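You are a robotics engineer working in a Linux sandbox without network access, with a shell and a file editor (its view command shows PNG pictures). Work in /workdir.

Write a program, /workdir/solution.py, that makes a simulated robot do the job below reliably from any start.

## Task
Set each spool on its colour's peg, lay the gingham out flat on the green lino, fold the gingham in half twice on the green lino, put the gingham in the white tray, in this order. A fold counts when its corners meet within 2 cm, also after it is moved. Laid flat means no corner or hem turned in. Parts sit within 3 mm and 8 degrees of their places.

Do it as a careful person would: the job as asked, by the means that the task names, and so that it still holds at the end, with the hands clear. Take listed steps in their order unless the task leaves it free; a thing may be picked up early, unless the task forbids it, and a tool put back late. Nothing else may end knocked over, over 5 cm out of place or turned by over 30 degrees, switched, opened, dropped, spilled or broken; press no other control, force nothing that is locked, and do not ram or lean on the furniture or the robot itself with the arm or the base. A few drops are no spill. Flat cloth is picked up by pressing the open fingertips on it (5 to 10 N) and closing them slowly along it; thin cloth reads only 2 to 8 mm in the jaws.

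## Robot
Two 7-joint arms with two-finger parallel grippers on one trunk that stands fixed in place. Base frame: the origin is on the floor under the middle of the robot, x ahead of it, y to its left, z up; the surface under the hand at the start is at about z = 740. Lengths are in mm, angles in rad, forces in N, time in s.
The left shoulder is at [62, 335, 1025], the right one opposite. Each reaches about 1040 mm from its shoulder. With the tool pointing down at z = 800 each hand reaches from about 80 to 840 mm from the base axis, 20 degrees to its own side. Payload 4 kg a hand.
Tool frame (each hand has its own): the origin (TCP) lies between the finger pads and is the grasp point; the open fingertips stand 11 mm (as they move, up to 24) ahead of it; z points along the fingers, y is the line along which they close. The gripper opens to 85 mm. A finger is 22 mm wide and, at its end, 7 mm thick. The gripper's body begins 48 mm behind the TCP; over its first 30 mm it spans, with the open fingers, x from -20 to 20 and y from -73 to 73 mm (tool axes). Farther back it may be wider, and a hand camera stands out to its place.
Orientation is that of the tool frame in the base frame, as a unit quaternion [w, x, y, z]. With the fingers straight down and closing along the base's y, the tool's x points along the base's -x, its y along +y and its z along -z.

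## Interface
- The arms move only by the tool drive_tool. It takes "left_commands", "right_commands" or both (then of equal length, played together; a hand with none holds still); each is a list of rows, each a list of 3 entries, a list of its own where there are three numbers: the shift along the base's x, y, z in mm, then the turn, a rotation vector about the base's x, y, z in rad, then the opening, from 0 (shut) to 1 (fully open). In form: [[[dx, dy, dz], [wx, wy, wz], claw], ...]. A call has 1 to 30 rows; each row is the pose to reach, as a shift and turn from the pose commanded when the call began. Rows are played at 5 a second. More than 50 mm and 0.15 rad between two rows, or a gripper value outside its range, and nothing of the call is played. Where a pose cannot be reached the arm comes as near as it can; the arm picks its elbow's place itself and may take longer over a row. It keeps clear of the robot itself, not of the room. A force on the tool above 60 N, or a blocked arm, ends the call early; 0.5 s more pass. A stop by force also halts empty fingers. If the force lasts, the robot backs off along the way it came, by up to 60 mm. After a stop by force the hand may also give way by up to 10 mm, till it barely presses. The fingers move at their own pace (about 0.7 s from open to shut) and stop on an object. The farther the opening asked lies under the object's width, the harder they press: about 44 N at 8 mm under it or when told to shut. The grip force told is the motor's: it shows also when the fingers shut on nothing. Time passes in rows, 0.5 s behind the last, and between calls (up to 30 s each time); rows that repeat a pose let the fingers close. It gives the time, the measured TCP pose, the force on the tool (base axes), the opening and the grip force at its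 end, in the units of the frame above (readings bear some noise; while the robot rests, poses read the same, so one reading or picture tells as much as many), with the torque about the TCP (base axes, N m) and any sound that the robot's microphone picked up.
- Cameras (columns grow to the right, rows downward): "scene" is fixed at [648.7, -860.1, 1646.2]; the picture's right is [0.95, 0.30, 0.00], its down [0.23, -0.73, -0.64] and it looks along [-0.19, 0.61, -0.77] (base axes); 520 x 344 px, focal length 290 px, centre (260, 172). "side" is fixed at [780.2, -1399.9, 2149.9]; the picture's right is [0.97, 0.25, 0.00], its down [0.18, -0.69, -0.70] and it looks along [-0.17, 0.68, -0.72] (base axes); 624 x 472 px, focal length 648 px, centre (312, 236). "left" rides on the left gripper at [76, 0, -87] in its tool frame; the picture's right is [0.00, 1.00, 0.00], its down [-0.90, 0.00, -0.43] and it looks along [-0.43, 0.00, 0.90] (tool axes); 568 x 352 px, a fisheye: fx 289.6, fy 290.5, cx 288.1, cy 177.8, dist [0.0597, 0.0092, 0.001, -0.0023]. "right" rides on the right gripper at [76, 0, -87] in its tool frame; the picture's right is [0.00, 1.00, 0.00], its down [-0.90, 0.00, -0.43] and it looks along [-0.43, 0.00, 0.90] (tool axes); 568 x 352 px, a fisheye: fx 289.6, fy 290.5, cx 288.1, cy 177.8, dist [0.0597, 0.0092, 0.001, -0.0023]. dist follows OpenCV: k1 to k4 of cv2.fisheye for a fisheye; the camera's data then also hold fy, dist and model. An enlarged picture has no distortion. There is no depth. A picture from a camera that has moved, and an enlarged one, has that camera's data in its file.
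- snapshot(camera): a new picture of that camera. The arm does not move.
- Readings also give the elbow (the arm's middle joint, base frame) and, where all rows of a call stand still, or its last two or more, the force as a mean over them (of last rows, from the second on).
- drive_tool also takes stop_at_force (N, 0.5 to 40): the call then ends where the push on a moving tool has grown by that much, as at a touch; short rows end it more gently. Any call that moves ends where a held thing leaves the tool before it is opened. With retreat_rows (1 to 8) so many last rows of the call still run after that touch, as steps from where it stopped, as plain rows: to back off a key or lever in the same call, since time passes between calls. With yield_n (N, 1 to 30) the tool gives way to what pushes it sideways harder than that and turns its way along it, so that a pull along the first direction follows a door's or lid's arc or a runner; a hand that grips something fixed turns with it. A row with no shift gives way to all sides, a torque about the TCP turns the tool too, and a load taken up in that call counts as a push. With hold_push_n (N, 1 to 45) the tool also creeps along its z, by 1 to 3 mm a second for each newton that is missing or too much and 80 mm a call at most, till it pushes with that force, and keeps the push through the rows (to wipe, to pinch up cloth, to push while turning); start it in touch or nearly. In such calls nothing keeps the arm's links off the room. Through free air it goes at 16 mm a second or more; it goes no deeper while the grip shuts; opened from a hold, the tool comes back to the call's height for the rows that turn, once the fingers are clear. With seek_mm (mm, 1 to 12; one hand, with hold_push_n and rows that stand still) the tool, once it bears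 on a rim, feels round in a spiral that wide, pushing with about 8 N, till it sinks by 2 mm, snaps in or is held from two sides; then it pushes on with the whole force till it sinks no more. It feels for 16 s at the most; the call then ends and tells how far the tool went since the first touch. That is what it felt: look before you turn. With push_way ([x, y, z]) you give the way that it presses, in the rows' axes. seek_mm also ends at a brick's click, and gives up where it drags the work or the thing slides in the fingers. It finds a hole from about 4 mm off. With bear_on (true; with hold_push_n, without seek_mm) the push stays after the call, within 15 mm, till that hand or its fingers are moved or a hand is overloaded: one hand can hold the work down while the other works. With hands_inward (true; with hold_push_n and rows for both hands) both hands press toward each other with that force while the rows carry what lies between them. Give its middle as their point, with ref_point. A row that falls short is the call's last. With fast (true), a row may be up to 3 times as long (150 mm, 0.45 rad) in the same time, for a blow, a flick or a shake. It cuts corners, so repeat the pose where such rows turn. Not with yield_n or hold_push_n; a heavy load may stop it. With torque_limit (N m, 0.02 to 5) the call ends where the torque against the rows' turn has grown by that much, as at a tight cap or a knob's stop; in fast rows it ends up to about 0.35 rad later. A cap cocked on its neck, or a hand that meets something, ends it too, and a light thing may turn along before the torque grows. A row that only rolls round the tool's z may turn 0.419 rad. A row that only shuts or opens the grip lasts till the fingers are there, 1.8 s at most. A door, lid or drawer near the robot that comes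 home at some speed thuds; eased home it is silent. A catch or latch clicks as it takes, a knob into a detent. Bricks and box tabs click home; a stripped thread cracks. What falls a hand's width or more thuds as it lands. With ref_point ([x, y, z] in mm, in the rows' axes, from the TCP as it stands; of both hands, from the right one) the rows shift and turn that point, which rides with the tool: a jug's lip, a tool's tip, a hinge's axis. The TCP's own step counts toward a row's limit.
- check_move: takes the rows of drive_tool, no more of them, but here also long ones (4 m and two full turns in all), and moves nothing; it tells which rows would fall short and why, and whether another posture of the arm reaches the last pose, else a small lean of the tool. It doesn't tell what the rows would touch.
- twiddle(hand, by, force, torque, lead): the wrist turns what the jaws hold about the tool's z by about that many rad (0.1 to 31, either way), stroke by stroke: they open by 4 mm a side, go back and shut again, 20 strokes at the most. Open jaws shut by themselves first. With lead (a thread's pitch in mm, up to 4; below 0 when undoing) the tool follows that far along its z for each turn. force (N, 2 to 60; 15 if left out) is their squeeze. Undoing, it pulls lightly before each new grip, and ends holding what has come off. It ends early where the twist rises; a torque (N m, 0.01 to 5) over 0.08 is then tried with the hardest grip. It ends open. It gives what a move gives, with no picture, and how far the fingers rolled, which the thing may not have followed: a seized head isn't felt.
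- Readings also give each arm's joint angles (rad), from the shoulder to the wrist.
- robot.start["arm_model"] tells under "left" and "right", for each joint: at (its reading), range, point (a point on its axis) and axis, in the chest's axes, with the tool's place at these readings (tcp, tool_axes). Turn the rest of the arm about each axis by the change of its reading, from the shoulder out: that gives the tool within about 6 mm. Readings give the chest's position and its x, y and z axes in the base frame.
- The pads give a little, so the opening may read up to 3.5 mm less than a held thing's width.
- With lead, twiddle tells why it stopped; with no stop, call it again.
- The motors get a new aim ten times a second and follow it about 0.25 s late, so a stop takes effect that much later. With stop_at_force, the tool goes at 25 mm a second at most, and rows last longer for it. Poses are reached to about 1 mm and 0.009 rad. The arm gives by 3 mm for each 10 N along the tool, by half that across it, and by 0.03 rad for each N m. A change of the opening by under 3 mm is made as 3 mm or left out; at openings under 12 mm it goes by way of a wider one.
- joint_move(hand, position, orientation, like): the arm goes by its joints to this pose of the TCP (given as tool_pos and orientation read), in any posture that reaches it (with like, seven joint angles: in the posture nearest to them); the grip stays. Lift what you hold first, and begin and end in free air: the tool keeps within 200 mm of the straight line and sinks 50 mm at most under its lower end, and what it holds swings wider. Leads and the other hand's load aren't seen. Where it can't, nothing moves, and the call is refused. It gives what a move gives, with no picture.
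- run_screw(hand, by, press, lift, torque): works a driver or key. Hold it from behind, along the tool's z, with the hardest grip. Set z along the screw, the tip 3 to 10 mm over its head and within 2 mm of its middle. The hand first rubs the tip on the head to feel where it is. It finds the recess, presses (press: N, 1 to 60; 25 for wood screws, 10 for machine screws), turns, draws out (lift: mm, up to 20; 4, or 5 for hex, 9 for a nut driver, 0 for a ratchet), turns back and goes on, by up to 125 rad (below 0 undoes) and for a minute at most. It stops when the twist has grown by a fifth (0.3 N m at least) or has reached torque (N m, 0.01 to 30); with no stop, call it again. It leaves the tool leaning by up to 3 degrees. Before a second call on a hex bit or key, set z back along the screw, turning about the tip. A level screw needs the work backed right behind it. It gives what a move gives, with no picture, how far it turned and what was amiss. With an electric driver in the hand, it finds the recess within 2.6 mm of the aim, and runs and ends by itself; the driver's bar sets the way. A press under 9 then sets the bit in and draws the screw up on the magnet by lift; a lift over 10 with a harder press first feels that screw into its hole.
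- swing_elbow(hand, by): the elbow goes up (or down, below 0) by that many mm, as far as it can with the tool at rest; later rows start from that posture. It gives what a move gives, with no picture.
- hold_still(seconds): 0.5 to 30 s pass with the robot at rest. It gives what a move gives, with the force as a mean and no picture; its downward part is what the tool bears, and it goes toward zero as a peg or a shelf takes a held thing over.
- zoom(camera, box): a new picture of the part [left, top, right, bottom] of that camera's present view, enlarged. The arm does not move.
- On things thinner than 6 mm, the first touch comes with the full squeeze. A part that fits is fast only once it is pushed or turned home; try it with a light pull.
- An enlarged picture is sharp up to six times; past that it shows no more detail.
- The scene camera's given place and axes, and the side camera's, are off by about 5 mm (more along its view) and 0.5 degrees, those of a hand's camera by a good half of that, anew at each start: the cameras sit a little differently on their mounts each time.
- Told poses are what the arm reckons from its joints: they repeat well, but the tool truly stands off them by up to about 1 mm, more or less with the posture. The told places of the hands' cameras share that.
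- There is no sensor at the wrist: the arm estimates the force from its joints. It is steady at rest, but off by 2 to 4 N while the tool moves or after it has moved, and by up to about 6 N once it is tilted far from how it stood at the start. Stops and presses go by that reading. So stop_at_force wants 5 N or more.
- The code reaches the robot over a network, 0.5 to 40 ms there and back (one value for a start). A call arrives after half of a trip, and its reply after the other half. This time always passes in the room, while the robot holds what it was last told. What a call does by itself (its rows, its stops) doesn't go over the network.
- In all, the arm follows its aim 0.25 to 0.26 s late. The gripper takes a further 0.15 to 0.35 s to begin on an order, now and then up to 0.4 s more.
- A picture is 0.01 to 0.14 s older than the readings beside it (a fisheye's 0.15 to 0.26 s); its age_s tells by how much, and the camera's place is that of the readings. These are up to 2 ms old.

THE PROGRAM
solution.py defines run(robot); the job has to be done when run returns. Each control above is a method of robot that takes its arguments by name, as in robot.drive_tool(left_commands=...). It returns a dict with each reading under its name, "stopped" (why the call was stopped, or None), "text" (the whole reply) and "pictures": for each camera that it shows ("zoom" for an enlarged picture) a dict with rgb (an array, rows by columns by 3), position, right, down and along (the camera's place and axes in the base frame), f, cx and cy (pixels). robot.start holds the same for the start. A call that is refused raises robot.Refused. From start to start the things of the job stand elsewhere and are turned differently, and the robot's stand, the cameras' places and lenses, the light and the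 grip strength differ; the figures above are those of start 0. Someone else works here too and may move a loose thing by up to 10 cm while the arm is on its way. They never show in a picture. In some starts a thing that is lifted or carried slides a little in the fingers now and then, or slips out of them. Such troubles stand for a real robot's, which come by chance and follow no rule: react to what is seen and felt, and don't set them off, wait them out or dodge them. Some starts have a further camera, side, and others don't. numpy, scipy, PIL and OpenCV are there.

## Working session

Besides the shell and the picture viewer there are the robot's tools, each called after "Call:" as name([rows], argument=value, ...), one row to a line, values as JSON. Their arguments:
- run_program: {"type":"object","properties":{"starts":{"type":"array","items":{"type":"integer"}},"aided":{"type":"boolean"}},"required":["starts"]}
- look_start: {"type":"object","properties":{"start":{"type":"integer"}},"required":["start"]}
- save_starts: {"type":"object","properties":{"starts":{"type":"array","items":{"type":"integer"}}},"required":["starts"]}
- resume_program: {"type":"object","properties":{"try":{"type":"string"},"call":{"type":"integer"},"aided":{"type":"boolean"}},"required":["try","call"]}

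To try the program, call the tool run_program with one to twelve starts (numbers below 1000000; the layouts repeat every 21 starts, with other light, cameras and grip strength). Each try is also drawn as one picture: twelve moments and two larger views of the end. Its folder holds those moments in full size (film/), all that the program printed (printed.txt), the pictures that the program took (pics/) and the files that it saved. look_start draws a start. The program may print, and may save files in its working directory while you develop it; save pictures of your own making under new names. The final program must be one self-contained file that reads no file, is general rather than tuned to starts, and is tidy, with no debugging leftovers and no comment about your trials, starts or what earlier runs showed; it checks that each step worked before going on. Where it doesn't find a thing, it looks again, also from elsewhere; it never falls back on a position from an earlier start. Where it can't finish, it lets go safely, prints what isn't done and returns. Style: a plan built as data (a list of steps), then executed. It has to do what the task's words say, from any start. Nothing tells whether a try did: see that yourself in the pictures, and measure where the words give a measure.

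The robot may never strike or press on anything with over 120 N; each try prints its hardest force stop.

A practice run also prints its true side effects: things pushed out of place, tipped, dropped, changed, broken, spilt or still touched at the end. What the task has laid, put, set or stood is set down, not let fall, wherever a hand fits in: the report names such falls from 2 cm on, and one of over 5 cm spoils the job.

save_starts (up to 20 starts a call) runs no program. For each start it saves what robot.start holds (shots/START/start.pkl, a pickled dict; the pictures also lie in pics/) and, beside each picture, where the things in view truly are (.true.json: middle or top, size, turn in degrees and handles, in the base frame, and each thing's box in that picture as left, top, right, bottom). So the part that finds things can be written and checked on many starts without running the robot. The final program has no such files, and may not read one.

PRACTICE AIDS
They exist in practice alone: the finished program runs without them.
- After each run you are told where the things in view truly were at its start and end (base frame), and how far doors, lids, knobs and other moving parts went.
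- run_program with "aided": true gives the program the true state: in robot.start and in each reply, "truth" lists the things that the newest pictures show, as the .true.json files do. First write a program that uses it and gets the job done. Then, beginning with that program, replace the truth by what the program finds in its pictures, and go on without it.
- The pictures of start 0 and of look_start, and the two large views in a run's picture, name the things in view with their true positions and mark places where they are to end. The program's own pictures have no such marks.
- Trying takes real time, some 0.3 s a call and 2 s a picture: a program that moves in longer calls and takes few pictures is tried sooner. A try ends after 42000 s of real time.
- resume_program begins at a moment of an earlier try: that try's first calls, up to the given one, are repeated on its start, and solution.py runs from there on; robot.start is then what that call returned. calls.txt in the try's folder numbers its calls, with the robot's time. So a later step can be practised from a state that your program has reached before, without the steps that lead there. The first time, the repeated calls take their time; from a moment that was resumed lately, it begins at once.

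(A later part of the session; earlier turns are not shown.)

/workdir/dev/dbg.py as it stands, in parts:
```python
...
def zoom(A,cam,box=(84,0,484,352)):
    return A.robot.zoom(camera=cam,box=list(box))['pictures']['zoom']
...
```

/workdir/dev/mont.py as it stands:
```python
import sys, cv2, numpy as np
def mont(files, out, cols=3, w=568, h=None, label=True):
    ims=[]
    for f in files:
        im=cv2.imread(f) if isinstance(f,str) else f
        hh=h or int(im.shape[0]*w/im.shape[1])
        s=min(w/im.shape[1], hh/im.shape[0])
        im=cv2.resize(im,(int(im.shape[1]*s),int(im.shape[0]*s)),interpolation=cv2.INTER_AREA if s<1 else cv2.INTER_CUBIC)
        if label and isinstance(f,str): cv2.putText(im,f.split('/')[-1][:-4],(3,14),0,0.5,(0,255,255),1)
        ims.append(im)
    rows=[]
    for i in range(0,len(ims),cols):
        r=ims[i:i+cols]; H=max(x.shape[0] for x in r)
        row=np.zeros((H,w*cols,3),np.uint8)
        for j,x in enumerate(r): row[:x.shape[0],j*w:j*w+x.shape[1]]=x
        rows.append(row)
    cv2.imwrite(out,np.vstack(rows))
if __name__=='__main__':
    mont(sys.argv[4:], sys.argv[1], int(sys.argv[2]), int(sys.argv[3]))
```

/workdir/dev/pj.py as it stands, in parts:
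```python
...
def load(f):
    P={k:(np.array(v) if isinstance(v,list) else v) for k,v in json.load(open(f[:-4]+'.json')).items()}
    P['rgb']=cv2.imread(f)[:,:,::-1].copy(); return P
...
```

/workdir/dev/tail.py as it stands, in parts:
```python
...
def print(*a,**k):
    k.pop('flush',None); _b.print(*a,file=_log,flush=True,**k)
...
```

Call:
run_program(starts=[2,4,11,16,17,20], aided=true)

```text
start 2: the program ran to its end; ended at 19 s after 18 calls; force stops 0; side effects: none; picture: runs/016_start2/film.png
truly, at the start (base frame, mm): red linen spool middle [493.0, 257.0, 769.0], turned -90.0 degrees; green linen spool middle [660.0, 212.0, 765.0], turned 92.0 degrees; blue linen spool middle [345.0, 234.0, 769.0], turned 107.0 degrees; yellow linen spool middle [433.0, 257.0, 769.0], turned -90.0 degrees; black linen spool middle [553.0, 257.0, 769.0], turned -90.0 degrees; gingham middle [795.0, 300.0, 761.0], its own corners [[812.0, 269.0, 744.0], [830.0, 175.0, 754.0], [834.0, 196.0, 776.0], [727.0, 405.0, 741.0]], 24% lying open; green lino top [590.0, -35.0, 740.0], turned -90.0 degrees; fabric tray top [474.0, -397.0, 744.0], turned -83.0 degrees; thread stand middle [493.0, 345.0, 772.0], turned -90.0 degrees; thread board middle [493.0, 305.0, 744.0], turned -90.0 degrees; white tray middle [474.0, -397.0, 755.0], turned -83.0 degrees
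truly, at the end (base frame, mm): red linen spool middle [493.0, 257.0, 769.0], turned -90.0 degrees; green linen spool middle [660.0, 212.0, 765.0], turned 92.0 degrees; blue linen spool middle [345.0, 234.0, 769.0], turned 107.0 degrees; yellow linen spool middle [433.0, 257.0, 769.0], turned -90.0 degrees; black linen spool middle [553.0, 257.0, 769.0], turned -90.0 degrees; gingham middle [795.0, 300.0, 761.0], its own corners [[812.0, 269.0, 744.0], [830.0, 175.0, 754.0], [834.0, 196.0, 776.0], [727.0, 405.0, 741.0]], 24% lying open; green lino top [590.0, -35.0, 740.0], turned -90.0 degrees; fabric tray top [474.0, -397.0, 744.0], turned -83.0 degrees; white tray middle [474.0, -397.0, 755.0], turned -83.0 degrees; thread stand middle [493.0, 345.0, 772.0], turned -90.0 degrees; thread board middle [493.0, 305.0, 744.0], turned -90.0 degrees; yellow painting t-shirt middle [766.0, -360.0, 775.0], its own corners (two of the hem, then the upper outer ends) [[847.0, -365.0, 742.0], [771.0, -383.0, 741.0], [750.0, -262.0, 741.0], [827.0, -433.0, 743.0]], the middle of its top edge [674.0, -307.0, 742.0], 17% lying open; wing nut middle [627.0, -570.0, 751.0], turned -10.0 degrees; black collar middle [595.0, -615.0, 746.0], turned -90.0 degrees; wing nut middle [692.0, -570.0, 751.0], turned 7.0 degrees; black collar middle [660.0, -615.0, 746.0], turned -90.0 degrees

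start 4: the program ran to its end; ended at 19 s after 18 calls; force stops 0; side effects: none; picture: runs/016_start4/film.png
truly, at the start (base frame, mm): red linen spool middle [379.0, 232.0, 769.0], turned 12.0 degrees; green linen spool middle [465.0, 138.0, 754.0], turned -167.0 degrees; blue linen spool middle [530.0, 192.0, 769.0], turned -166.0 degrees; yellow linen spool middle [333.0, 207.0, 769.0], turned -90.0 degrees; black linen spool middle [240.0, 156.0, 764.0], turned 125.0 degrees; gingham middle [675.0, 192.0, 767.0], its own corners [[686.0, 162.0, 742.0], [698.0, 64.0, 761.0], [712.0, 87.0, 771.0], [597.0, 295.0, 743.0]], 16% lying open; green lino top [490.0, -85.0, 740.0], turned -90.0 degrees; fabric tray top [360.0, -432.0, 744.0], turned -98.0 degrees; thread stand middle [393.0, 295.0, 772.0], turned -90.0 degrees; thread board middle [393.0, 255.0, 744.0], turned -90.0 degrees
truly, at the end (base frame, mm): red linen spool middle [379.0, 232.0, 769.0], turned 12.0 degrees; green linen spool middle [465.0, 138.0, 754.0], turned -167.0 degrees; blue linen spool middle [530.0, 192.0, 769.0], turned -166.0 degrees; yellow linen spool middle [333.0, 207.0, 769.0], turned -90.0 degrees; black linen spool middle [240.0, 156.0, 764.0], turned 125.0 degrees; gingham middle [675.0, 192.0, 767.0], its own corners [[686.0, 162.0, 742.0], [698.0, 64.0, 761.0], [712.0, 87.0, 771.0], [597.0, 295.0, 743.0]], 16% lying open; green lino top [490.0, -85.0, 740.0], turned -90.0 degrees; fabric tray top [360.0, -432.0, 744.0], turned -98.0 degrees; thread stand middle [393.0, 295.0, 772.0], turned -90.0 degrees; thread board middle [393.0, 255.0, 744.0], turned -90.0 degrees; white tray middle [360.0, -432.0, 755.0], turned -98.0 degrees; yellow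 painting t-shirt middle [666.0, -410.0, 775.0], its own corners (two of the hem, then the upper outer ends) [[747.0, -415.0, 742.0], [671.0, -433.0, 741.0], [650.0, -312.0, 741.0], [727.0, -483.0, 743.0]], the middle of its top edge [574.0, -357.0, 742.0], 17% lying open; wing nut middle [527.0, -620.0, 751.0], turned -10.0 degrees; wing nut middle [592.0, -620.0, 751.0], turned 7.0 degrees; mailer leaflet middle [882.0, -320.0, 873.0], turned -90.0 degrees; black collar middle [495.0, -665.0, 746.0], turned -90.0 degrees

start 11: the program ran to its end; ended at 22 s after 18 calls; force stops 0; side effects: none; picture: runs/016_start11/film.png
truly, at the start (base frame, mm): red linen spool middle [606.0, 44.0, 754.0], turned -8.0 degrees; green linen spool middle [674.0, 112.0, 754.0], turned 95.0 degrees; blue linen spool middle [458.0, 44.0, 754.0], turned 175.0 degrees; yellow linen spool middle [457.0, 124.0, 769.0], turned 63.0 degrees; black linen spool middle [524.0, 113.0, 769.0], turned 28.0 degrees; gingham middle [795.0, 150.0, 760.0], its own corners [[812.0, 119.0, 744.0], [830.0, 25.0, 754.0], [834.0, 46.0, 776.0], [727.0, 255.0, 741.0]], 24% lying open; green lino top [590.0, -185.0, 740.0], turned -90.0 degrees; fabric tray top [445.0, -460.0, 744.0], turned -92.0 degrees; thread stand middle [493.0, 195.0, 772.0], turned -90.0 degrees; thread board middle [493.0, 155.0, 744.0], turned -90.0 degrees
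truly, at the end (base frame, mm): red linen spool middle [606.0, 44.0, 754.0], turned -8.0 degrees; green linen spool middle [674.0, 112.0, 754.0], turned 95.0 degrees; blue linen spool middle [458.0, 44.0, 754.0], turned 175.0 degrees; yellow linen spool middle [457.0, 124.0, 769.0], turned 63.0 degrees; black linen spool middle [524.0, 113.0, 769.0], turned 28.0 degrees; gingham middle [795.0, 150.0, 760.0], its own corners [[812.0, 119.0, 744.0], [830.0, 25.0, 754.0], [834.0, 46.0, 776.0], [727.0, 255.0, 741.0]], 24% lying open; green lino top [590.0, -185.0, 740.0], turned -90.0 degrees; fabric tray top [445.0, -460.0, 744.0], turned -92.0 degrees; thread stand middle [493.0, 195.0, 772.0], turned -90.0 degrees; thread board middle [493.0, 155.0, 744.0], turned -90.0 degrees; white tray middle [445.0, -460.0, 755.0], turned -92.0 degrees; yellow painting t-shirt middle [766.0, -510.0, 775.0], its own corners (two of the hem, then the upper outer ends) [[847.0, -515.0, 742.0], [771.0, -533.0, 741.0], [750.0, -412.0, 741.0], [827.0, -583.0, 743.0]], the middle of its top edge [674.0, -457.0, 742.0], 17% lying open

start 16: the program ran to its end; ended at 19 s after 18 calls; force stops 0; side effects: none; picture: runs/016_start16/film.png
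truly, at the start (base frame, mm): red linen spool middle [385.0, 207.0, 765.0], turned -50.0 degrees; green linen spool middle [500.0, 269.0, 769.0], turned 87.0 degrees; blue linen spool middle [264.0, 201.0, 754.0], turned 164.0 degrees; yellow linen spool middle [304.0, 278.0, 769.0], turned 82.0 degrees; black linen spool middle [298.0, 190.0, 754.0], turned 172.0 degrees; gingham middle [663.0, 256.0, 761.0], its own corners [[684.0, 236.0, 743.0], [683.0, 131.0, 752.0], [720.0, 173.0, 741.0], [558.0, 339.0, 741.0]], 25% lying open; green lino top [490.0, -35.0, 740.0], turned -90.0 degrees; fabric tray top [423.0, -409.0, 744.0], turned -91.0 degrees; thread stand middle [393.0, 345.0, 772.0], turned -90.0 degrees; thread board middle [393.0, 305.0, 744.0], turned -90.0 degrees
truly, at the end (base frame, mm): red linen spool middle [385.0, 207.0, 765.0], turned -50.0 degrees; green linen spool middle [500.0, 269.0, 769.0], turned 87.0 degrees; blue linen spool middle [264.0, 201.0, 754.0], turned 164.0 degrees; yellow linen spool middle [304.0, 278.0, 769.0], turned 82.0 degrees; black linen spool middle [298.0, 190.0, 754.0], turned 172.0 degrees; gingham middle [663.0, 256.0, 761.0], its own corners [[684.0, 236.0, 743.0], [683.0, 131.0, 752.0], [720.0, 173.0, 741.0], [558.0, 339.0, 741.0]], 25% lying open; green lino top [490.0, -35.0, 740.0], turned -90.0 degrees; fabric tray top [423.0, -409.0, 744.0], turned -91.0 degrees; white tray middle [423.0, -409.0, 755.0], turned -91.0 degrees; thread stand middle [393.0, 345.0, 772.0], turned -90.0 degrees; yellow painting t-shirt middle [666.0, -360.0, 775.0], its own corners (two of the hem, then the upper outer ends) [[747.0, -364.0, 742.0], [671.0, -383.0, 741.0], [650.0, -261.0, 741.0], [727.0, -433.0, 743.0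]], the middle of its top edge [574.0, -307.0, 742.0], 17% lying open; thread board middle [393.0, 305.0, 744.0], turned -90.0 degrees; wing nut middle [527.0, -570.0, 751.0], turned -10.0 degrees; wing nut middle [592.0, -570.0, 751.0], turned 7.0 degrees; black collar middle [495.0, -615.0, 746.0], turned -90.0 degrees; wing nut middle [657.0, -570.0, 751.0], turned -2.0 degrees

start 17: the program ran to its end; ended at 20 s after 18 calls; force stops 0; side effects: none; picture: runs/016_start17/film.png
truly, at the start (base frame, mm): red linen spool middle [446.0, 47.0, 754.0], turned 7.0 degrees; green linen spool middle [603.0, 89.0, 769.0], turned -80.0 degrees; blue linen spool middle [342.0, 88.0, 769.0], turned 58.0 degrees; yellow linen spool middle [436.0, 126.0, 769.0], turned 91.0 degrees; black linen spool middle [695.0, 103.0, 755.0], turned 85.0 degrees; gingham middle [795.0, 150.0, 760.0], its own corners [[812.0, 119.0, 744.0], [830.0, 25.0, 754.0], [835.0, 46.0, 775.0], [727.0, 255.0, 741.0]], 24% lying open; green lino top [590.0, -185.0, 740.0], turned -90.0 degrees; fabric tray top [503.0, -484.0, 744.0], turned -89.0 degrees; thread stand middle [493.0, 195.0, 772.0], turned -90.0 degrees; thread board middle [493.0, 155.0, 744.0], turned -90.0 degrees
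truly, at the end (base frame, mm): red linen spool middle [446.0, 47.0, 754.0], turned 7.0 degrees; green linen spool middle [603.0, 89.0, 769.0], turned -80.0 degrees; blue linen spool middle [342.0, 88.0, 769.0], turned 58.0 degrees; yellow linen spool middle [436.0, 126.0, 769.0], turned 91.0 degrees; black linen spool middle [695.0, 103.0, 755.0], turned 85.0 degrees; gingham middle [795.0, 150.0, 760.0], its own corners [[812.0, 119.0, 744.0], [830.0, 25.0, 754.0], [835.0, 46.0, 775.0], [727.0, 255.0, 741.0]], 24% lying open; green lino top [590.0, -185.0, 740.0], turned -90.0 degrees; fabric tray top [503.0, -484.0, 744.0], turned -89.0 degrees; thread stand middle [493.0, 195.0, 772.0], turned -90.0 degrees; thread board middle [493.0, 155.0, 744.0], turned -90.0 degrees; white tray middle [503.0, -484.0, 755.0], turned -89.0 degrees; yellow painting t-shirt middle [766.0, -510.0, 775.0], its own corners (two of the hem, then the upper outer ends) [[847.0, -515.0, 742.0], [771.0, -533.0, 741.0], [750.0, -412.0, 741.0], [827.0, -583.0, 743.0]], the middle of its top edge [674.0, -457.0, 742.0], 17% lying open

start 20: the program ran to its end; ended at 18 s after 18 calls; force stops 0; side effects: none; picture: runs/016_start20/film.png
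truly, at the start (base frame, mm): red linen spool middle [404.0, 137.0, 754.0], turned -7.0 degrees; green linen spool middle [627.0, 175.0, 754.0], turned 87.0 degrees; blue linen spool middle [323.0, 207.0, 769.0], turned -90.0 degrees; yellow linen spool middle [496.0, 157.0, 761.0], turned -144.0 degrees; black linen spool middle [503.0, 207.0, 769.0], turned -90.0 degrees; gingham middle [745.0, 250.0, 761.0], its own corners [[762.0, 219.0, 744.0], [780.0, 125.0, 754.0], [784.0, 146.0, 776.0], [677.0, 355.0, 741.0]], 24% lying open; green lino top [540.0, -85.0, 740.0], turned -90.0 degrees; fabric tray top [461.0, -389.0, 744.0], turned -94.0 degrees; thread stand middle [443.0, 295.0, 772.0], turned -90.0 degrees; thread board middle [443.0, 255.0, 744.0], turned -90.0 degrees
truly, at the end (base frame, mm): red linen spool middle [404.0, 137.0, 754.0], turned -7.0 degrees; green linen spool middle [627.0, 175.0, 754.0], turned 87.0 degrees; blue linen spool middle [323.0, 207.0, 769.0], turned -90.0 degrees; yellow linen spool middle [496.0, 157.0, 761.0], turned -144.0 degrees; black linen spool middle [503.0, 207.0, 769.0], turned -90.0 degrees; gingham middle [745.0, 250.0, 761.0], its own corners [[762.0, 219.0, 744.0], [780.0, 125.0, 754.0], [784.0, 146.0, 776.0], [677.0, 355.0, 741.0]], 24% lying open; green lino top [540.0, -85.0, 740.0], turned -90.0 degrees; fabric tray top [461.0, -389.0, 744.0], turned -94.0 degrees; white tray middle [461.0, -389.0, 755.0], turned -94.0 degrees; thread stand middle [443.0, 295.0, 772.0], turned -90.0 degrees; thread board middle [443.0, 255.0, 744.0], turned -90.0 degrees; yellow painting t-shirt middle [716.0, -410.0, 775.0], its own corners (two of the hem, then the upper outer ends) [[797.0, -415.0, 742.0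], [721.0, -433.0, 741.0], [700.0, -312.0, 741.0], [777.0, -483.0, 743.0]], the middle of its top edge [624.0, -357.0, 742.0], 17% lying open; wing nut middle [577.0, -620.0, 751.0], turned -10.0 degrees; wing nut middle [642.0, -620.0, 751.0], turned 7.0 degrees
```

```bash
cd /workdir; tail -n 3 runs/01[56]*/log.txt | cut -c1-300; ls runs/01[56]*16/pics
```

```text
==> runs/016_start11/log.txt <==
wall 17:25:46
wall 17:26:06 20.36756443977356 21.8

==> runs/016_start16/log.txt <==
wall 17:25:47
wall 17:26:06 19.199213981628418 19.2

==> runs/016_start17/log.txt <==
wall 17:25:46
wall 17:26:06 19.247207164764404 19.6

==> runs/016_start2/log.txt <==
wall 17:25:47
wall 17:26:06 19.097532510757446 18.8

==> runs/016_start20/log.txt <==
wall 17:25:45
wall 17:26:04 18.353782176971436 18.2

==> runs/016_start4/log.txt <==
wall 17:25:47
wall 17:26:06 19.190650463104248 19.0
000_left.json
000_left.png
000_right.json
000_right.png
000_scene.json
000_scene.png
000_side.json
000_side.png
003_left.json
003_left.png
005_zoom.json
005_zoom.png
006_zoom.json
006_zoom.png
010_left.json
010_left.png
011_zoom.json
011_zoom.png
013_left.json
013_left.png
014_zoom.json
014_zoom.png
016_left.json
016_left.png
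017_zoom.json
017_zoom.png
020_left.json
020_left.png
021_zoom.json
021_zoom.png
```

```bash
cd /workdir; python3 dev/mont.py view/m.png 3 560 runs/016_start16/pics/0{05,06,11,14,17,21}_zoom.png runs/016_start11/pics/0{03,10,16}_left.png
```

```text
(no output)
```

View /workdir/view/m.png

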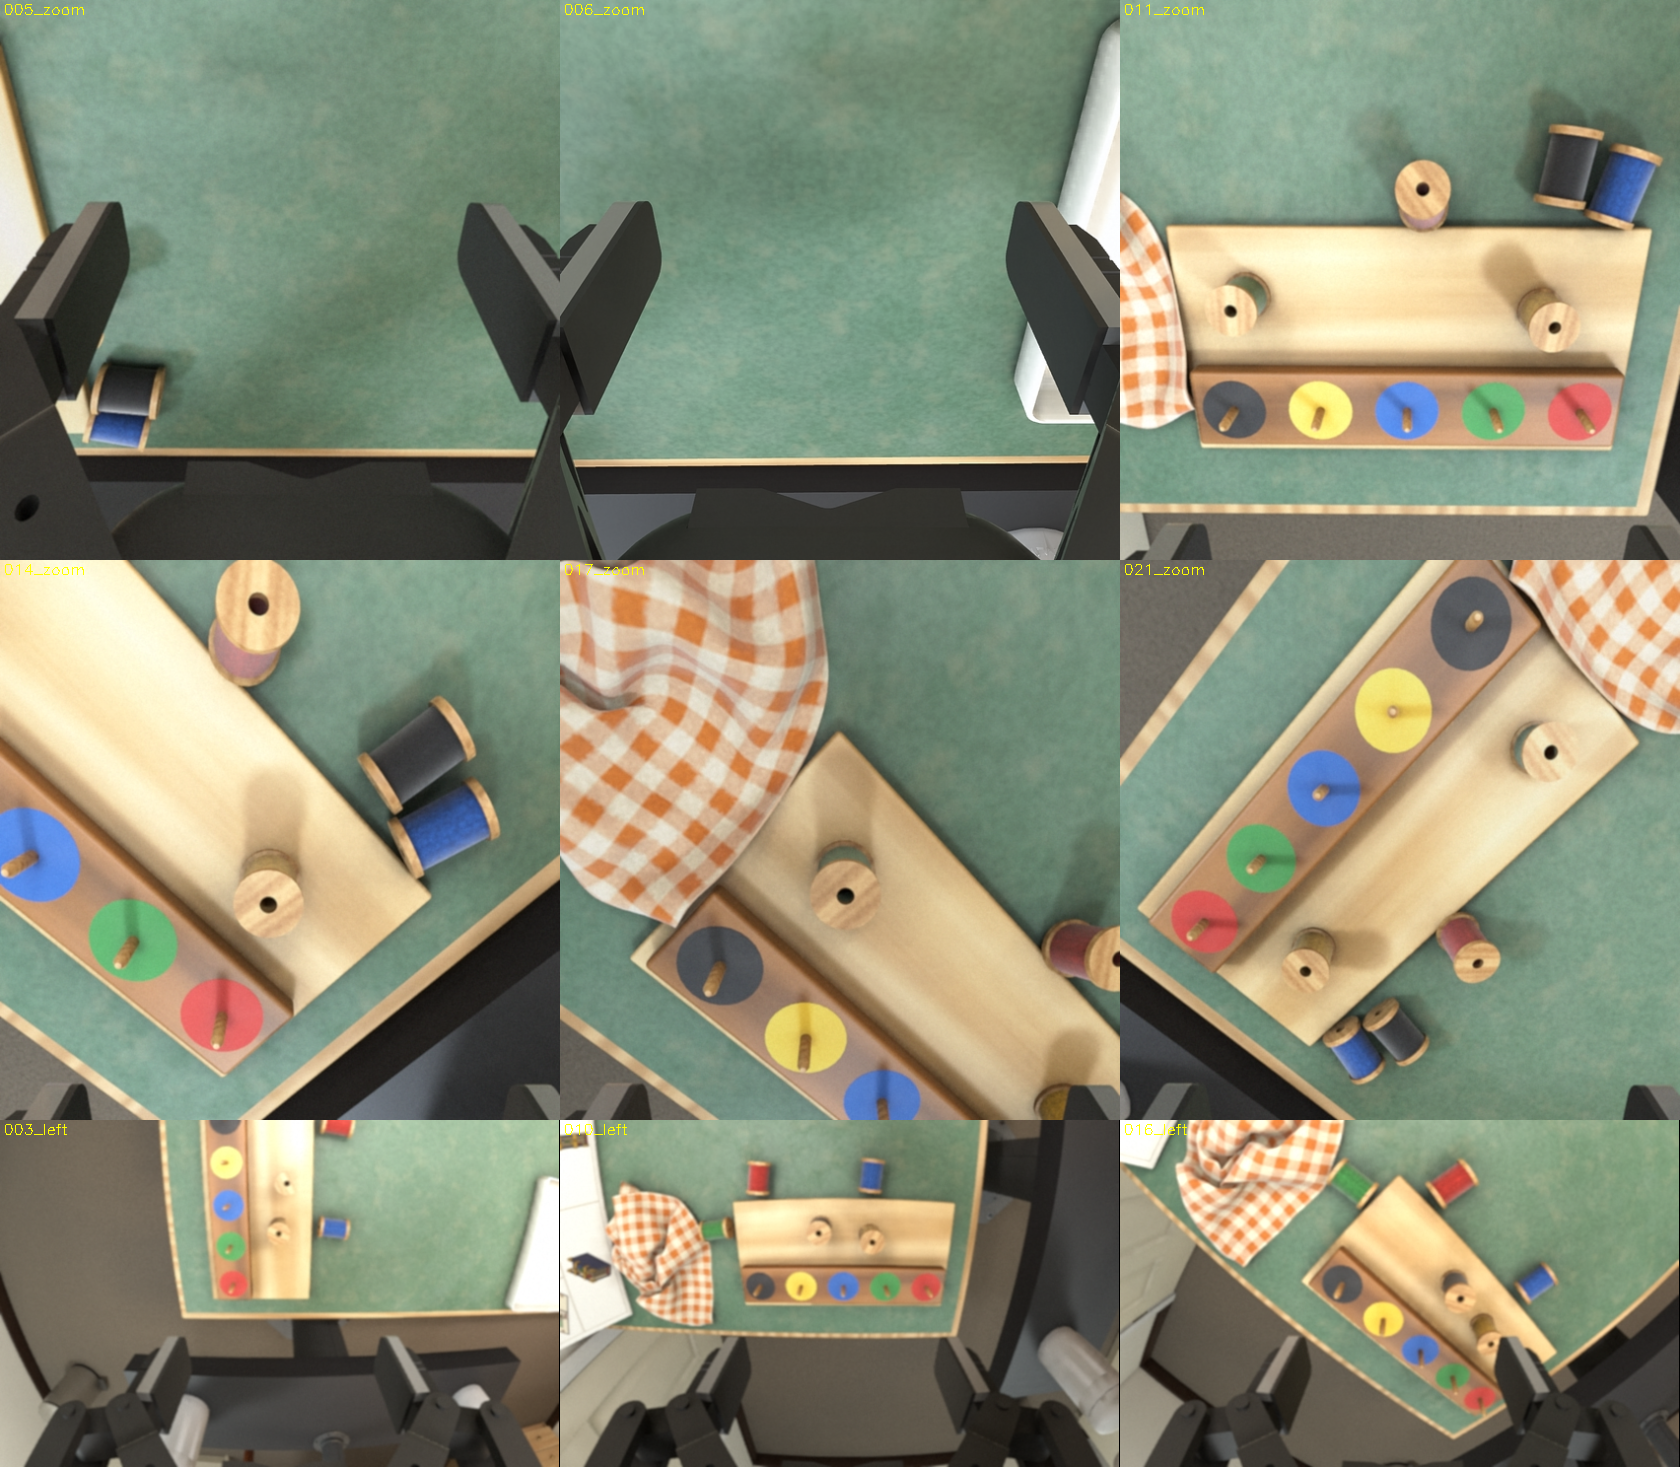

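```bash
cd /workdir; cat > dev/cs.py <<'EOF'
import pickle,json,glob,numpy as np,cv2
def proj(P,X):
    d=np.atleast_2d(X)-P['position']; c=np.stack([d@P['right'],d@P['down'],d@P['along']],-1)
    r=np.hypot(c[:,0],c[:,1])
    if P.get('model')=='fisheye':
        th=np.arctan2(r,c[:,2]); k=P['dist']; s=th*(1+k[0]*th**2+k[1]*th**4+k[2]*th**6+k[3]*th**8)/r
    else: s=1/c[:,2]
    return np.stack([c[:,0]*s*P['f']+P['cx'],c[:,1]*s*P.get('fy',P['f'])+P['cy']],-1)
def things(s):
    T={}
    for f in glob.glob(f'shots/{s}/pics/*.true.json'):
        for t in json.load(open(f))['things']: T[t['name']]=t
    return T
def col(P,X):
    uv=np.round(proj(P,X)).astype(int); ok=(uv[:,0]>0)&(uv[:,0]<567)&(uv[:,1]>0)&(uv[:,1]<225)
    return np.median(P['rgb'][uv[ok,1],uv[ok,0]],0) if ok.sum()>len(ok)/2 else None
if __name__=='__main__':
  from collections import defaultdict
  S=defaultdict(list)
  a=np.linspace(0,6.28,16); ring=np.stack([np.cos(a),np.sin(a),0*a],1)
  for s in range(40):
    r=pickle.load(open(f'shots/{s}/start.pkl','rb')); T=things(s); L=np.array(T['green lino']['top']); B=np.array(T['thread board']['centre'])
    P=r['pictures']['left']
    hsv=cv2.cvtColor(P['rgb'],cv2.COLOR_RGB2HSV_FULL).astype(float); m=(hsv[...,0]>70)&(hsv[...,0]<130)&(hsv[...,1]>35)&(hsv[...,1]<130)&(hsv[...,2]>50)
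    lino=np.median(P['rgb'][m],0); S['lino'].append(lino)
    def add(k,c):
        if c is not None: S[k].append(c/lino*[100,135,112])
    for i,c in enumerate('red green blue yellow black'.split()):
        add('disc '+c,col(P,B+[-120+60*i,40,18]+ring*14))
        t=T.get(c+' linen spool')
        if t and t['tilt']==0: add('top',col(P,np.array(t['centre'])+[0,0,21]+ring*9))
        if t and t['tilt']==90: add('thread '+c,col(P,np.array(t['centre'])+[0,0,8]+ring*5))
    add('board',col(P,B+[0,-35,4]+ring*[130,30,0]))
    add('stand',col(P,B+[0,40,18]+np.array([[x,y,0] for x in (-90,-30,30,90) for y in (-15,0,15)])))
  for k,v in sorted(S.items()):
    v=np.array(v); h=cv2.cvtColor((v/255).astype(np.float32)[None],cv2.COLOR_RGB2HSV)[0]*[1,100,255]
    if 'red' in k: h[:,0]=(h[:,0]+180)%360-180
    print(f'{k:14s}',len(v),np.median(v,0).round(),'hsv',*[np.percentile(h[:,i],[0,10,50,90,100]).round().astype(int) for i in range(3)])
EOF
python3 dev/cs.py
```

```text
board          37 [179. 185. 148.] hsv [ 27  50  69 103 130] [11 16 21 26 29] [169 177 185 208 236]
disc black     40 [73. 81. 79.] hsv [117 150 168 189 309] [ 1  5  9 11 13] [ 69  76  81  87 111]
disc blue      36 [ 73. 116. 177.] hsv [212 215 216 218 225] [51 57 59 62 63] [139 157 177 200 234]
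disc green     31 [ 76. 144.  89.] hsv [126 127 131 133 133] [38 45 47 50 51] [120 128 144 156 163]
disc red       13 [159.  76.  71.] hsv [2 2 4 5 5] [53 54 58 62 63] [151 155 159 179 196]
disc yellow    40 [182. 197. 106.] hsv [50 58 71 78 83] [31 37 47 54 60] [164 179 197 218 293]
lino           40 [138. 165. 137.] hsv [101 104 116 137 146] [16 17 18 23 31] [104 131 165 189 196]
stand          35 [141. 125. 101.] hsv [ 9 30 36 40 43] [24 25 30 36 39] [108 129 141 158 187]
thread black   7 [67. 72. 71.] hsv [ 50  91 170 179 180] [ 3  6  8 10 11] [64 66 72 93 97]
thread blue    4 [ 60.  99. 163.] hsv [216 217 218 224 226] [60 61 62 63 64] [141 146 163 188 197]
thread green   11 [ 72. 132.  80.] hsv [128 130 130 132 133] [31 38 45 50 51] [123 126 132 144 152]
thread red     7 [146.  65.  58.] hsv [3 4 5 5 6] [48 51 59 63 65] [138 140 146 150 151]
thread yellow  1 [166. 176.  91.] hsv [67 67 67 67 67] [48 48 48 48 48] [176 176 176 176 176]
top            117 [180. 180. 141.] hsv [ 26  40  58  87 109] [12 17 24 34 40] [ 75 170 183 214 283]
```

```bash
cd /workdir; python3 - <<'EOF'
import pickle,sys,numpy as np
sys.path.insert(0,'dev'); from mont import mont
ims=[pickle.load(open(f'shots/{s}/start.pkl','rb'))['pictures']['left']['rgb'][:240,40:400,::-1].copy() for s in range(40)]
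mont(ims,'view/m.png',6,280)
EOF
```

```text
(no output)
```

View /workdir/view/m.png

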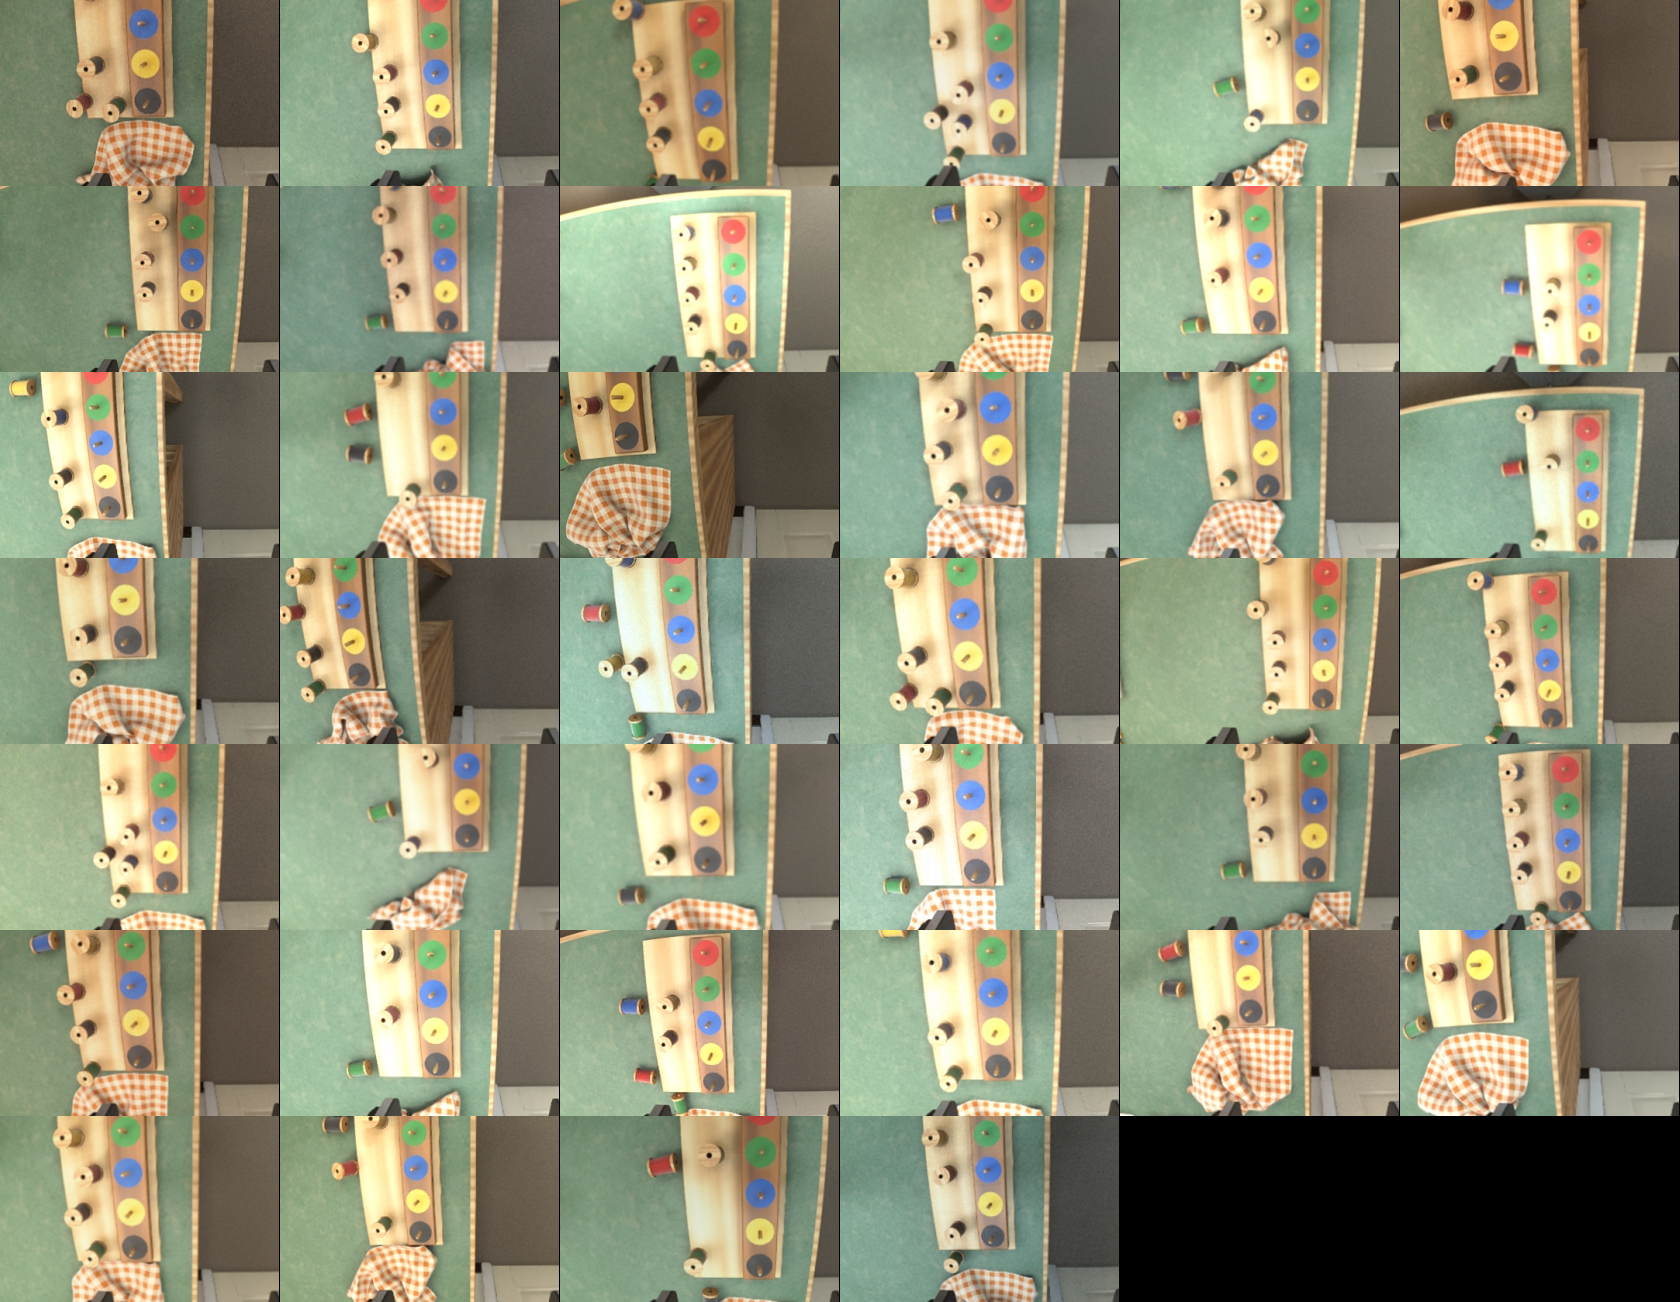

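```bash
cd /workdir; cat > dev/cal.py <<'EOF'
import sys,glob,json,numpy as np,cv2
sys.path.insert(0,'dev'); from pj import load,pj; from cs import things
from scipy.optimize import least_squares
from scipy.spatial.transform import Rotation as Ro
def fing(P):
    g=P['rgb'].astype(np.float32); g=cv2.GaussianBlur(g,(0,0),1.0)
    G=g[...,1]-g[...,0]
    out=[]
    for s in (-1,1):
        def samp(a,b): return cv2.remap(g[...,1],(a*P['f']+P['cx']).astype(np.float32),(b*P['f']+P['cy']).astype(np.float32),cv2.INTER_LINEAR)
        a,b=np.meshgrid(s*np.arange(0.2,0.48,0.001),np.arange(0.12,0.42,0.001))
        im=samp(a,b); bg=np.median(im[:40]); 
        gg=cv2.remap(G,(a*P['f']+P['cx']).astype(np.float32),(b*P['f']+P['cy']).astype(np.float32),cv2.INTER_LINEAR)
        out.append((im,gg))
    return out
if __name__=='__main__':
  ims=[]
  for d in sorted(glob.glob('runs/016*')):
    fs=sorted(glob.glob(d+'/pics/*zoom.png'))
    row=[]
    for f in fs[:2]:
        P=load(f)
        for im,gg in fing(P)[:1]: row+= [im,np.clip(gg*4+40,0,255)]
    ims.append(np.vstack([np.hstack(row[:2]),np.hstack(row[2:])]))
  cv2.imwrite('view/m.png',np.vstack([np.hstack(ims[:3]),np.hstack(ims[3:])]))
EOF
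python3 dev/cal.py
```

```text
[ WARN:0@0.798] global loadsave.cpp:1063 imwrite_ Unsupported depth image for selected encoder is fallbacked to CV_8U.
```

View /workdir/view/m.png

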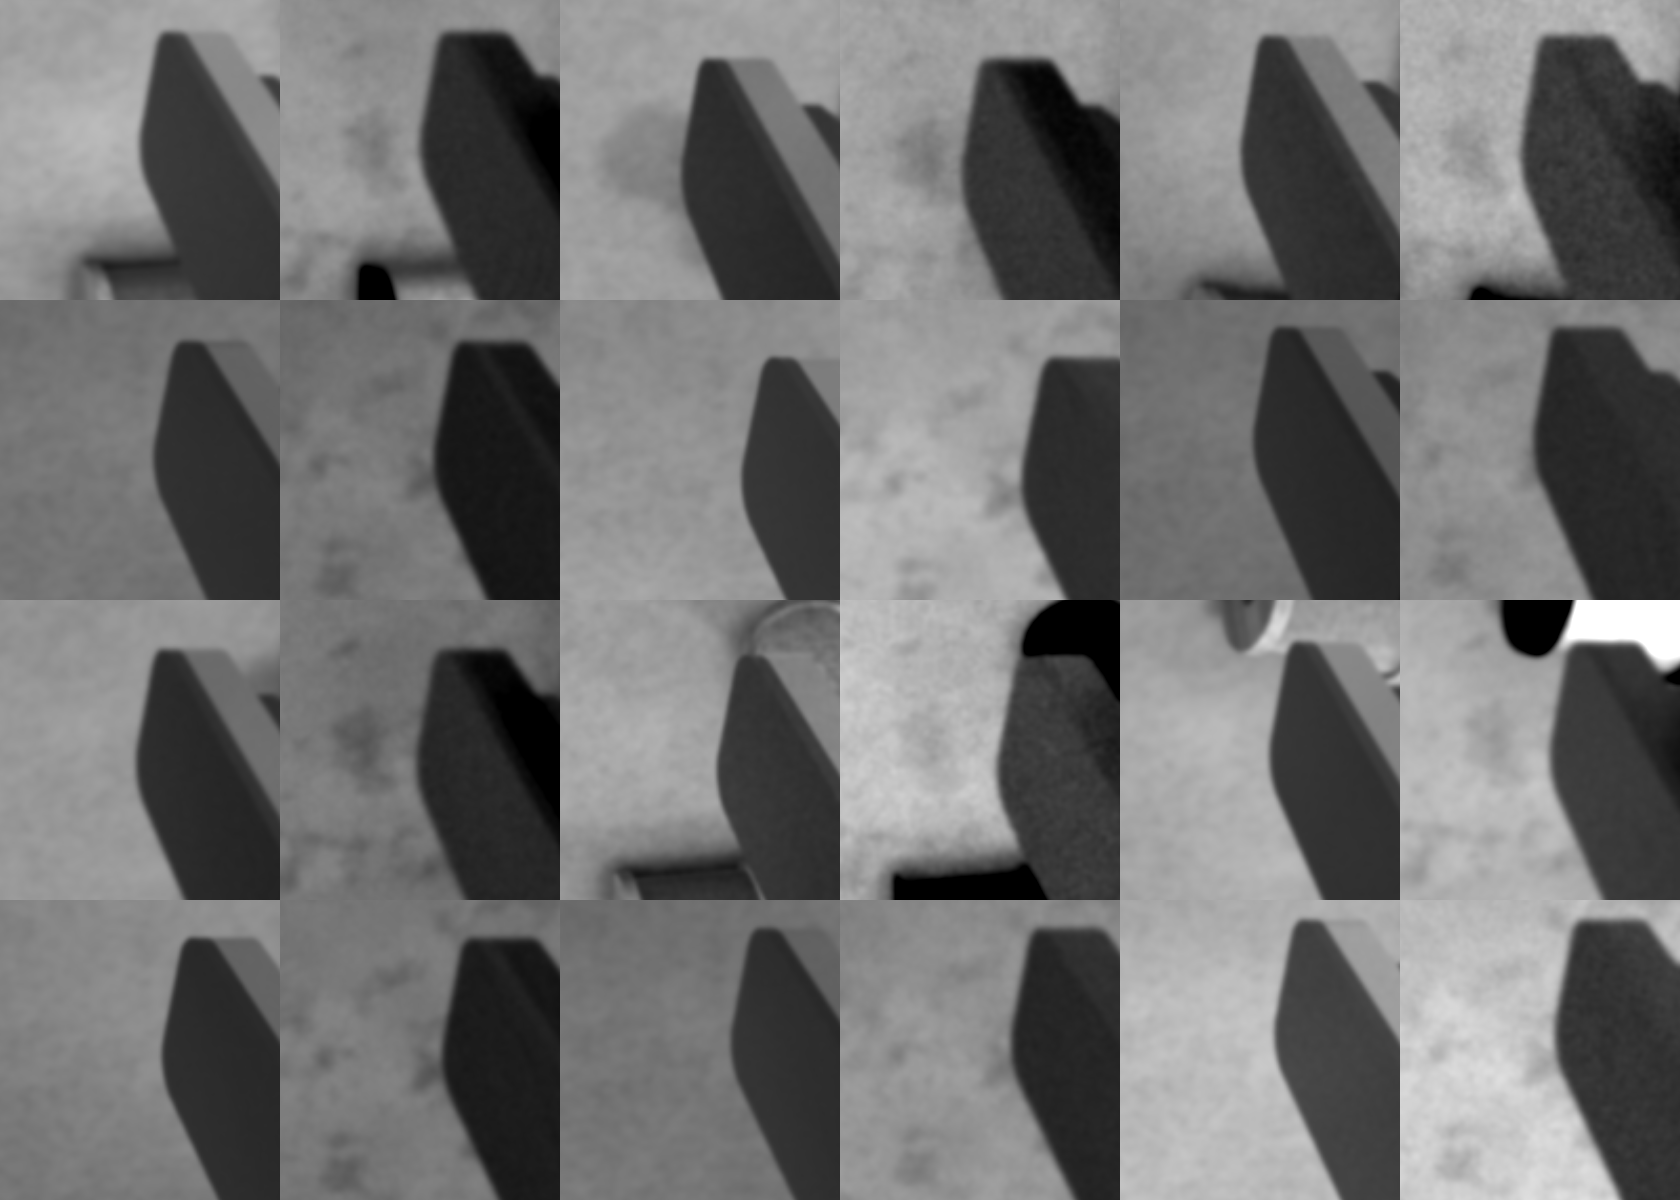

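```bash
cd /workdir; cat > dev/cal2.py <<'EOF'
import sys,glob,json,numpy as np,cv2
sys.path.insert(0,'dev'); from pj import load,pj; from cs import things
from scipy.optimize import least_squares
from scipy.spatial.transform import Rotation as Ro
np.set_printoptions(precision=2,suppress=True,linewidth=150)
def disc(P,X):
    uv=pj(P,X); s=P['f']/((np.array(X)-P['position'])@P['along'])
    if min(uv)<32*s or max(uv)>568-32*s or (uv[1]+25*s-P['cy'])/P['f']>0.15: return None
    lab=cv2.cvtColor(cv2.GaussianBlur(P['rgb'],(0,0),1),cv2.COLOR_RGB2LAB).astype(float)
    y,x=np.mgrid[:568,:568]; r=np.hypot(x-uv[0],y-uv[1])/s
    c=np.median(lab[(r>8)&(r<15)],0); o=np.median(lab[(r>25)&(r<28)],0)
    t=((lab-o)[...,1:]@(c-o)[1:])/((c-o)[1:]@(c-o)[1:]); m=((t>0.5)&(r<30)).astype(np.uint8)
    cs,_=cv2.findContours(m,0,1); k=max(cs,key=cv2.contourArea); h=cv2.convexHull(k); M=cv2.moments(h)
    return np.array([M['m10'],M['m01']])/M['m00'], 2*np.sqrt(M['m00']/np.pi)/s
def hole(P,X):
    uv=pj(P,X); s=P['f']/((np.array(X)-P['position'])@P['along'])
    if min(uv)<18*s or max(uv)>568-18*s or (uv[1]+15*s-P['cy'])/P['f']>0.15: return None
    g=cv2.GaussianBlur(P['rgb'][...,0].astype(float),(0,0),1); y,x=np.mgrid[:568,:568]
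    for _ in range(3):
        r=np.hypot(x-uv[0],y-uv[1])/s; w=np.clip(np.median(g[r<10])*0.7-g,0,None)*(r<9)
        uv=np.array([(w*x).sum(),(w*y).sum()])/w.sum()
    return uv,0
def corr(P,p):
    R=np.stack([P['right'],P['down'],P['along']],1); R2=R@Ro.from_rotvec(p[3:6]).as_matrix()
    return dict(P,position=P['position']+R@p[:3],right=R2[:,0],down=R2[:,1],along=R2[:,2])
if __name__=='__main__':
 for d in sorted(glob.glob('runs/016*')):
    s=int(d.split('start')[1]); T=things(s); B=np.array(T['thread board']['centre']); obs=[]
    fs=sorted(glob.glob(d+'/pics/*zoom.png'))
    for f in fs[2:]:
        P=load(f)
        for i in range(4):
            X=B+[-120+60*i,40,18]; o=disc(P,X)
            if o: obs.append((P,X,o[0],1,o[1]))
        for n,t in T.items():
            if 'spool' in n and t['tilt']==0:
                X=np.array(t['centre'])+[0,0,21]; o=hole(P,X)
                if o: obs.append((P,X,o[0],0,0))
    f=lambda p:np.concatenate([pj(corr(P,p),X+[0,0,p[6]*k])-uv for P,X,uv,k,_ in obs]+[p[3:6]*100,p[:3]*.1])
    r=least_squares(f,np.zeros(7),loss='soft_l1'); p=r.x
    print(s,len(obs),'t',p[:3],'rot deg',np.degrees(p[3:6]),'disc z',762+p[6],'rms px',np.sqrt(np.mean(r.fun**2)),'before',np.sqrt(np.mean(f(p*0)**2)),'dia',np.median([o[4] for o in obs if o[3]]))
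    P=corr(load(fs[0]),p); P0=load(fs[0])
    R0=np.stack([P0['right'],P0['down'],P0['along']],1); C=np.array([[0,1,0],[-.9025,0,-.4306],[-.4306,0,.9025]]).T
    Rt=R0@C.T; O=P0['position']-Rt@[76,0,-87]
    g=cv2.GaussianBlur(P['rgb'][...,1].astype(np.float32),(0,0),1)
    for sg in (-1,1):
        x,z=np.meshgrid(np.arange(-20,20,.1),np.arange(-20,20,.1)); X=O+np.stack([x,0*x+sg*42.5,z],-1)@Rt.T
        dd=X-P['position']; u=(dd@P['right'])/(dd@P['along'])*P['f']+P['cx']; v=(dd@P['down'])/(dd@P['along'])*P['f']+P['cy']
        im=cv2.remap(g,u.astype(np.float32),v.astype(np.float32),1); gz=np.diff(im,axis=0); gx=np.diff(im,axis=1)
        print('    tip z',[round(z[250+gz[250:,j].argmax(),0],1) for j in (150,200,250)],' far x',[round(x[0,gx[i,:150].argmin()],1) for i in (50,120,200,250)],'near x',round(x[0,250+gx[200,250:].argmax()],1))
EOF
python3 dev/cal2.py
```

```text
11 17 t [ 1.78  0.79 -3.36] rot deg [-0.19 -0.17 -0.15] disc z 766.8706054599619 rms px 0.5490117741578238 before 1.4601629764069515 dia 42.391963687987996
    tip z [np.float64(11.9), np.float64(11.8), np.float64(12.0)]  far x [np.float64(-13.6), np.float64(-16.2), np.float64(-13.2), np.float64(-13.5)] near x 11.2
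    tip z [np.float64(7.1), np.float64(7.2), np.float64(7.3)]  far x [np.float64(-8.3), np.float64(-8.2), np.float64(-8.5), np.float64(-8.5)] near x 14.9
16 16 t [-4.12 -0.21  0.99] rot deg [ 0.33 -0.02  0.12] disc z 766.8008640471087 rms px 0.9623087722329036 before 5.786682215340992 dia 42.700571432838544
    tip z [np.float64(7.9), np.float64(7.5), np.float64(7.4)]  far x [np.float64(-9.1), np.float64(-9.1), np.float64(-8.9), np.float64(-9.3)] near x 14.9
    tip z [np.float64(11.0), np.float64(11.0), np.float64(10.8)]  far x [np.float64(-13.2), np.float64(-13.3), np.float64(-13.3), np.float64(-13.0)] near x 11.3
17 17 t [-3.95  2.01  2.46] rot deg [ 0.26 -0.08 -0.05] disc z 764.6881520950924 rms px 0.7895712295626808 before 5.313035575765832 dia 43.00019465453019
    tip z [np.float64(9.2), np.float64(9.0), np.float64(9.3)]  far x [np.float64(-18.8), np.float64(-10.0), np.float64(-10.1), np.float64(-10.4)] near x 13.3
    tip z [np.float64(11.5), np.float64(11.5), np.float64(11.6)]  far x [np.float64(-12.5), np.float64(-12.5), np.float64(-12.5), np.float64(-12.7)] near x 11.4
2 21 t [-3.32  0.35 -0.35] rot deg [-0.02  0.32  0.16] disc z 765.9458915990585 rms px 0.961016419125679 before 2.125297109681629 dia 42.76015349410203
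    tip z [np.float64(5.6), np.float64(5.9), np.float64(5.4)]  far x [np.float64(-7.7), np.float64(-7.7), np.float64(-7.8), np.float64(-6.3)] near x 14.3
    tip z [np.float64(13.2), np.float64(13.3), np.float64(12.1)]  far x [np.float64(-16.5), np.float64(-16.3), np.float64(-16.2), np.float64(-16.0)] near x 9.2
20 19 t [3.14 1.35 0.77] rot deg [ 0.3  -0.53 -0.09] disc z 768.5255519980568 rms px 2.0725615086237146 before 3.2652817271969243 dia 42.5282055955942
    tip z [np.float64(11.0), np.float64(11.0), np.float64(10.5)]  far x [np.float64(-14.8), np.float64(-14.6), np.float64(-18.7), np.float64(-14.4)] near x 10.1
    tip z [np.float64(8.0), np.float64(8.0), np.float64(8.0)]  far x [np.float64(-10.9), np.float64(-11.2), np.float64(-11.3), np.float64(-10.7)] near x 12.7
4 19 t [-1.53  4.89 -2.4 ] rot deg [0.7  0.58 0.82] disc z 764.9519602142891 rms px 1.2135575234347116 before 3.942183827341667 dia 42.483552144902376
    tip z [np.float64(5.1), np.float64(5.0), np.float64(5.0)]  far x [np.float64(-9.5), np.float64(-9.7), np.float64(-9.7), np.float64(-7.2)] near x 11.8
    tip z [np.float64(12.4), np.float64(12.3), np.float64(8.0)]  far x [np.float64(-19.3), np.float64(-19.1), np.float64(-18.5), np.float64(-18.3)] near x 6.9
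```

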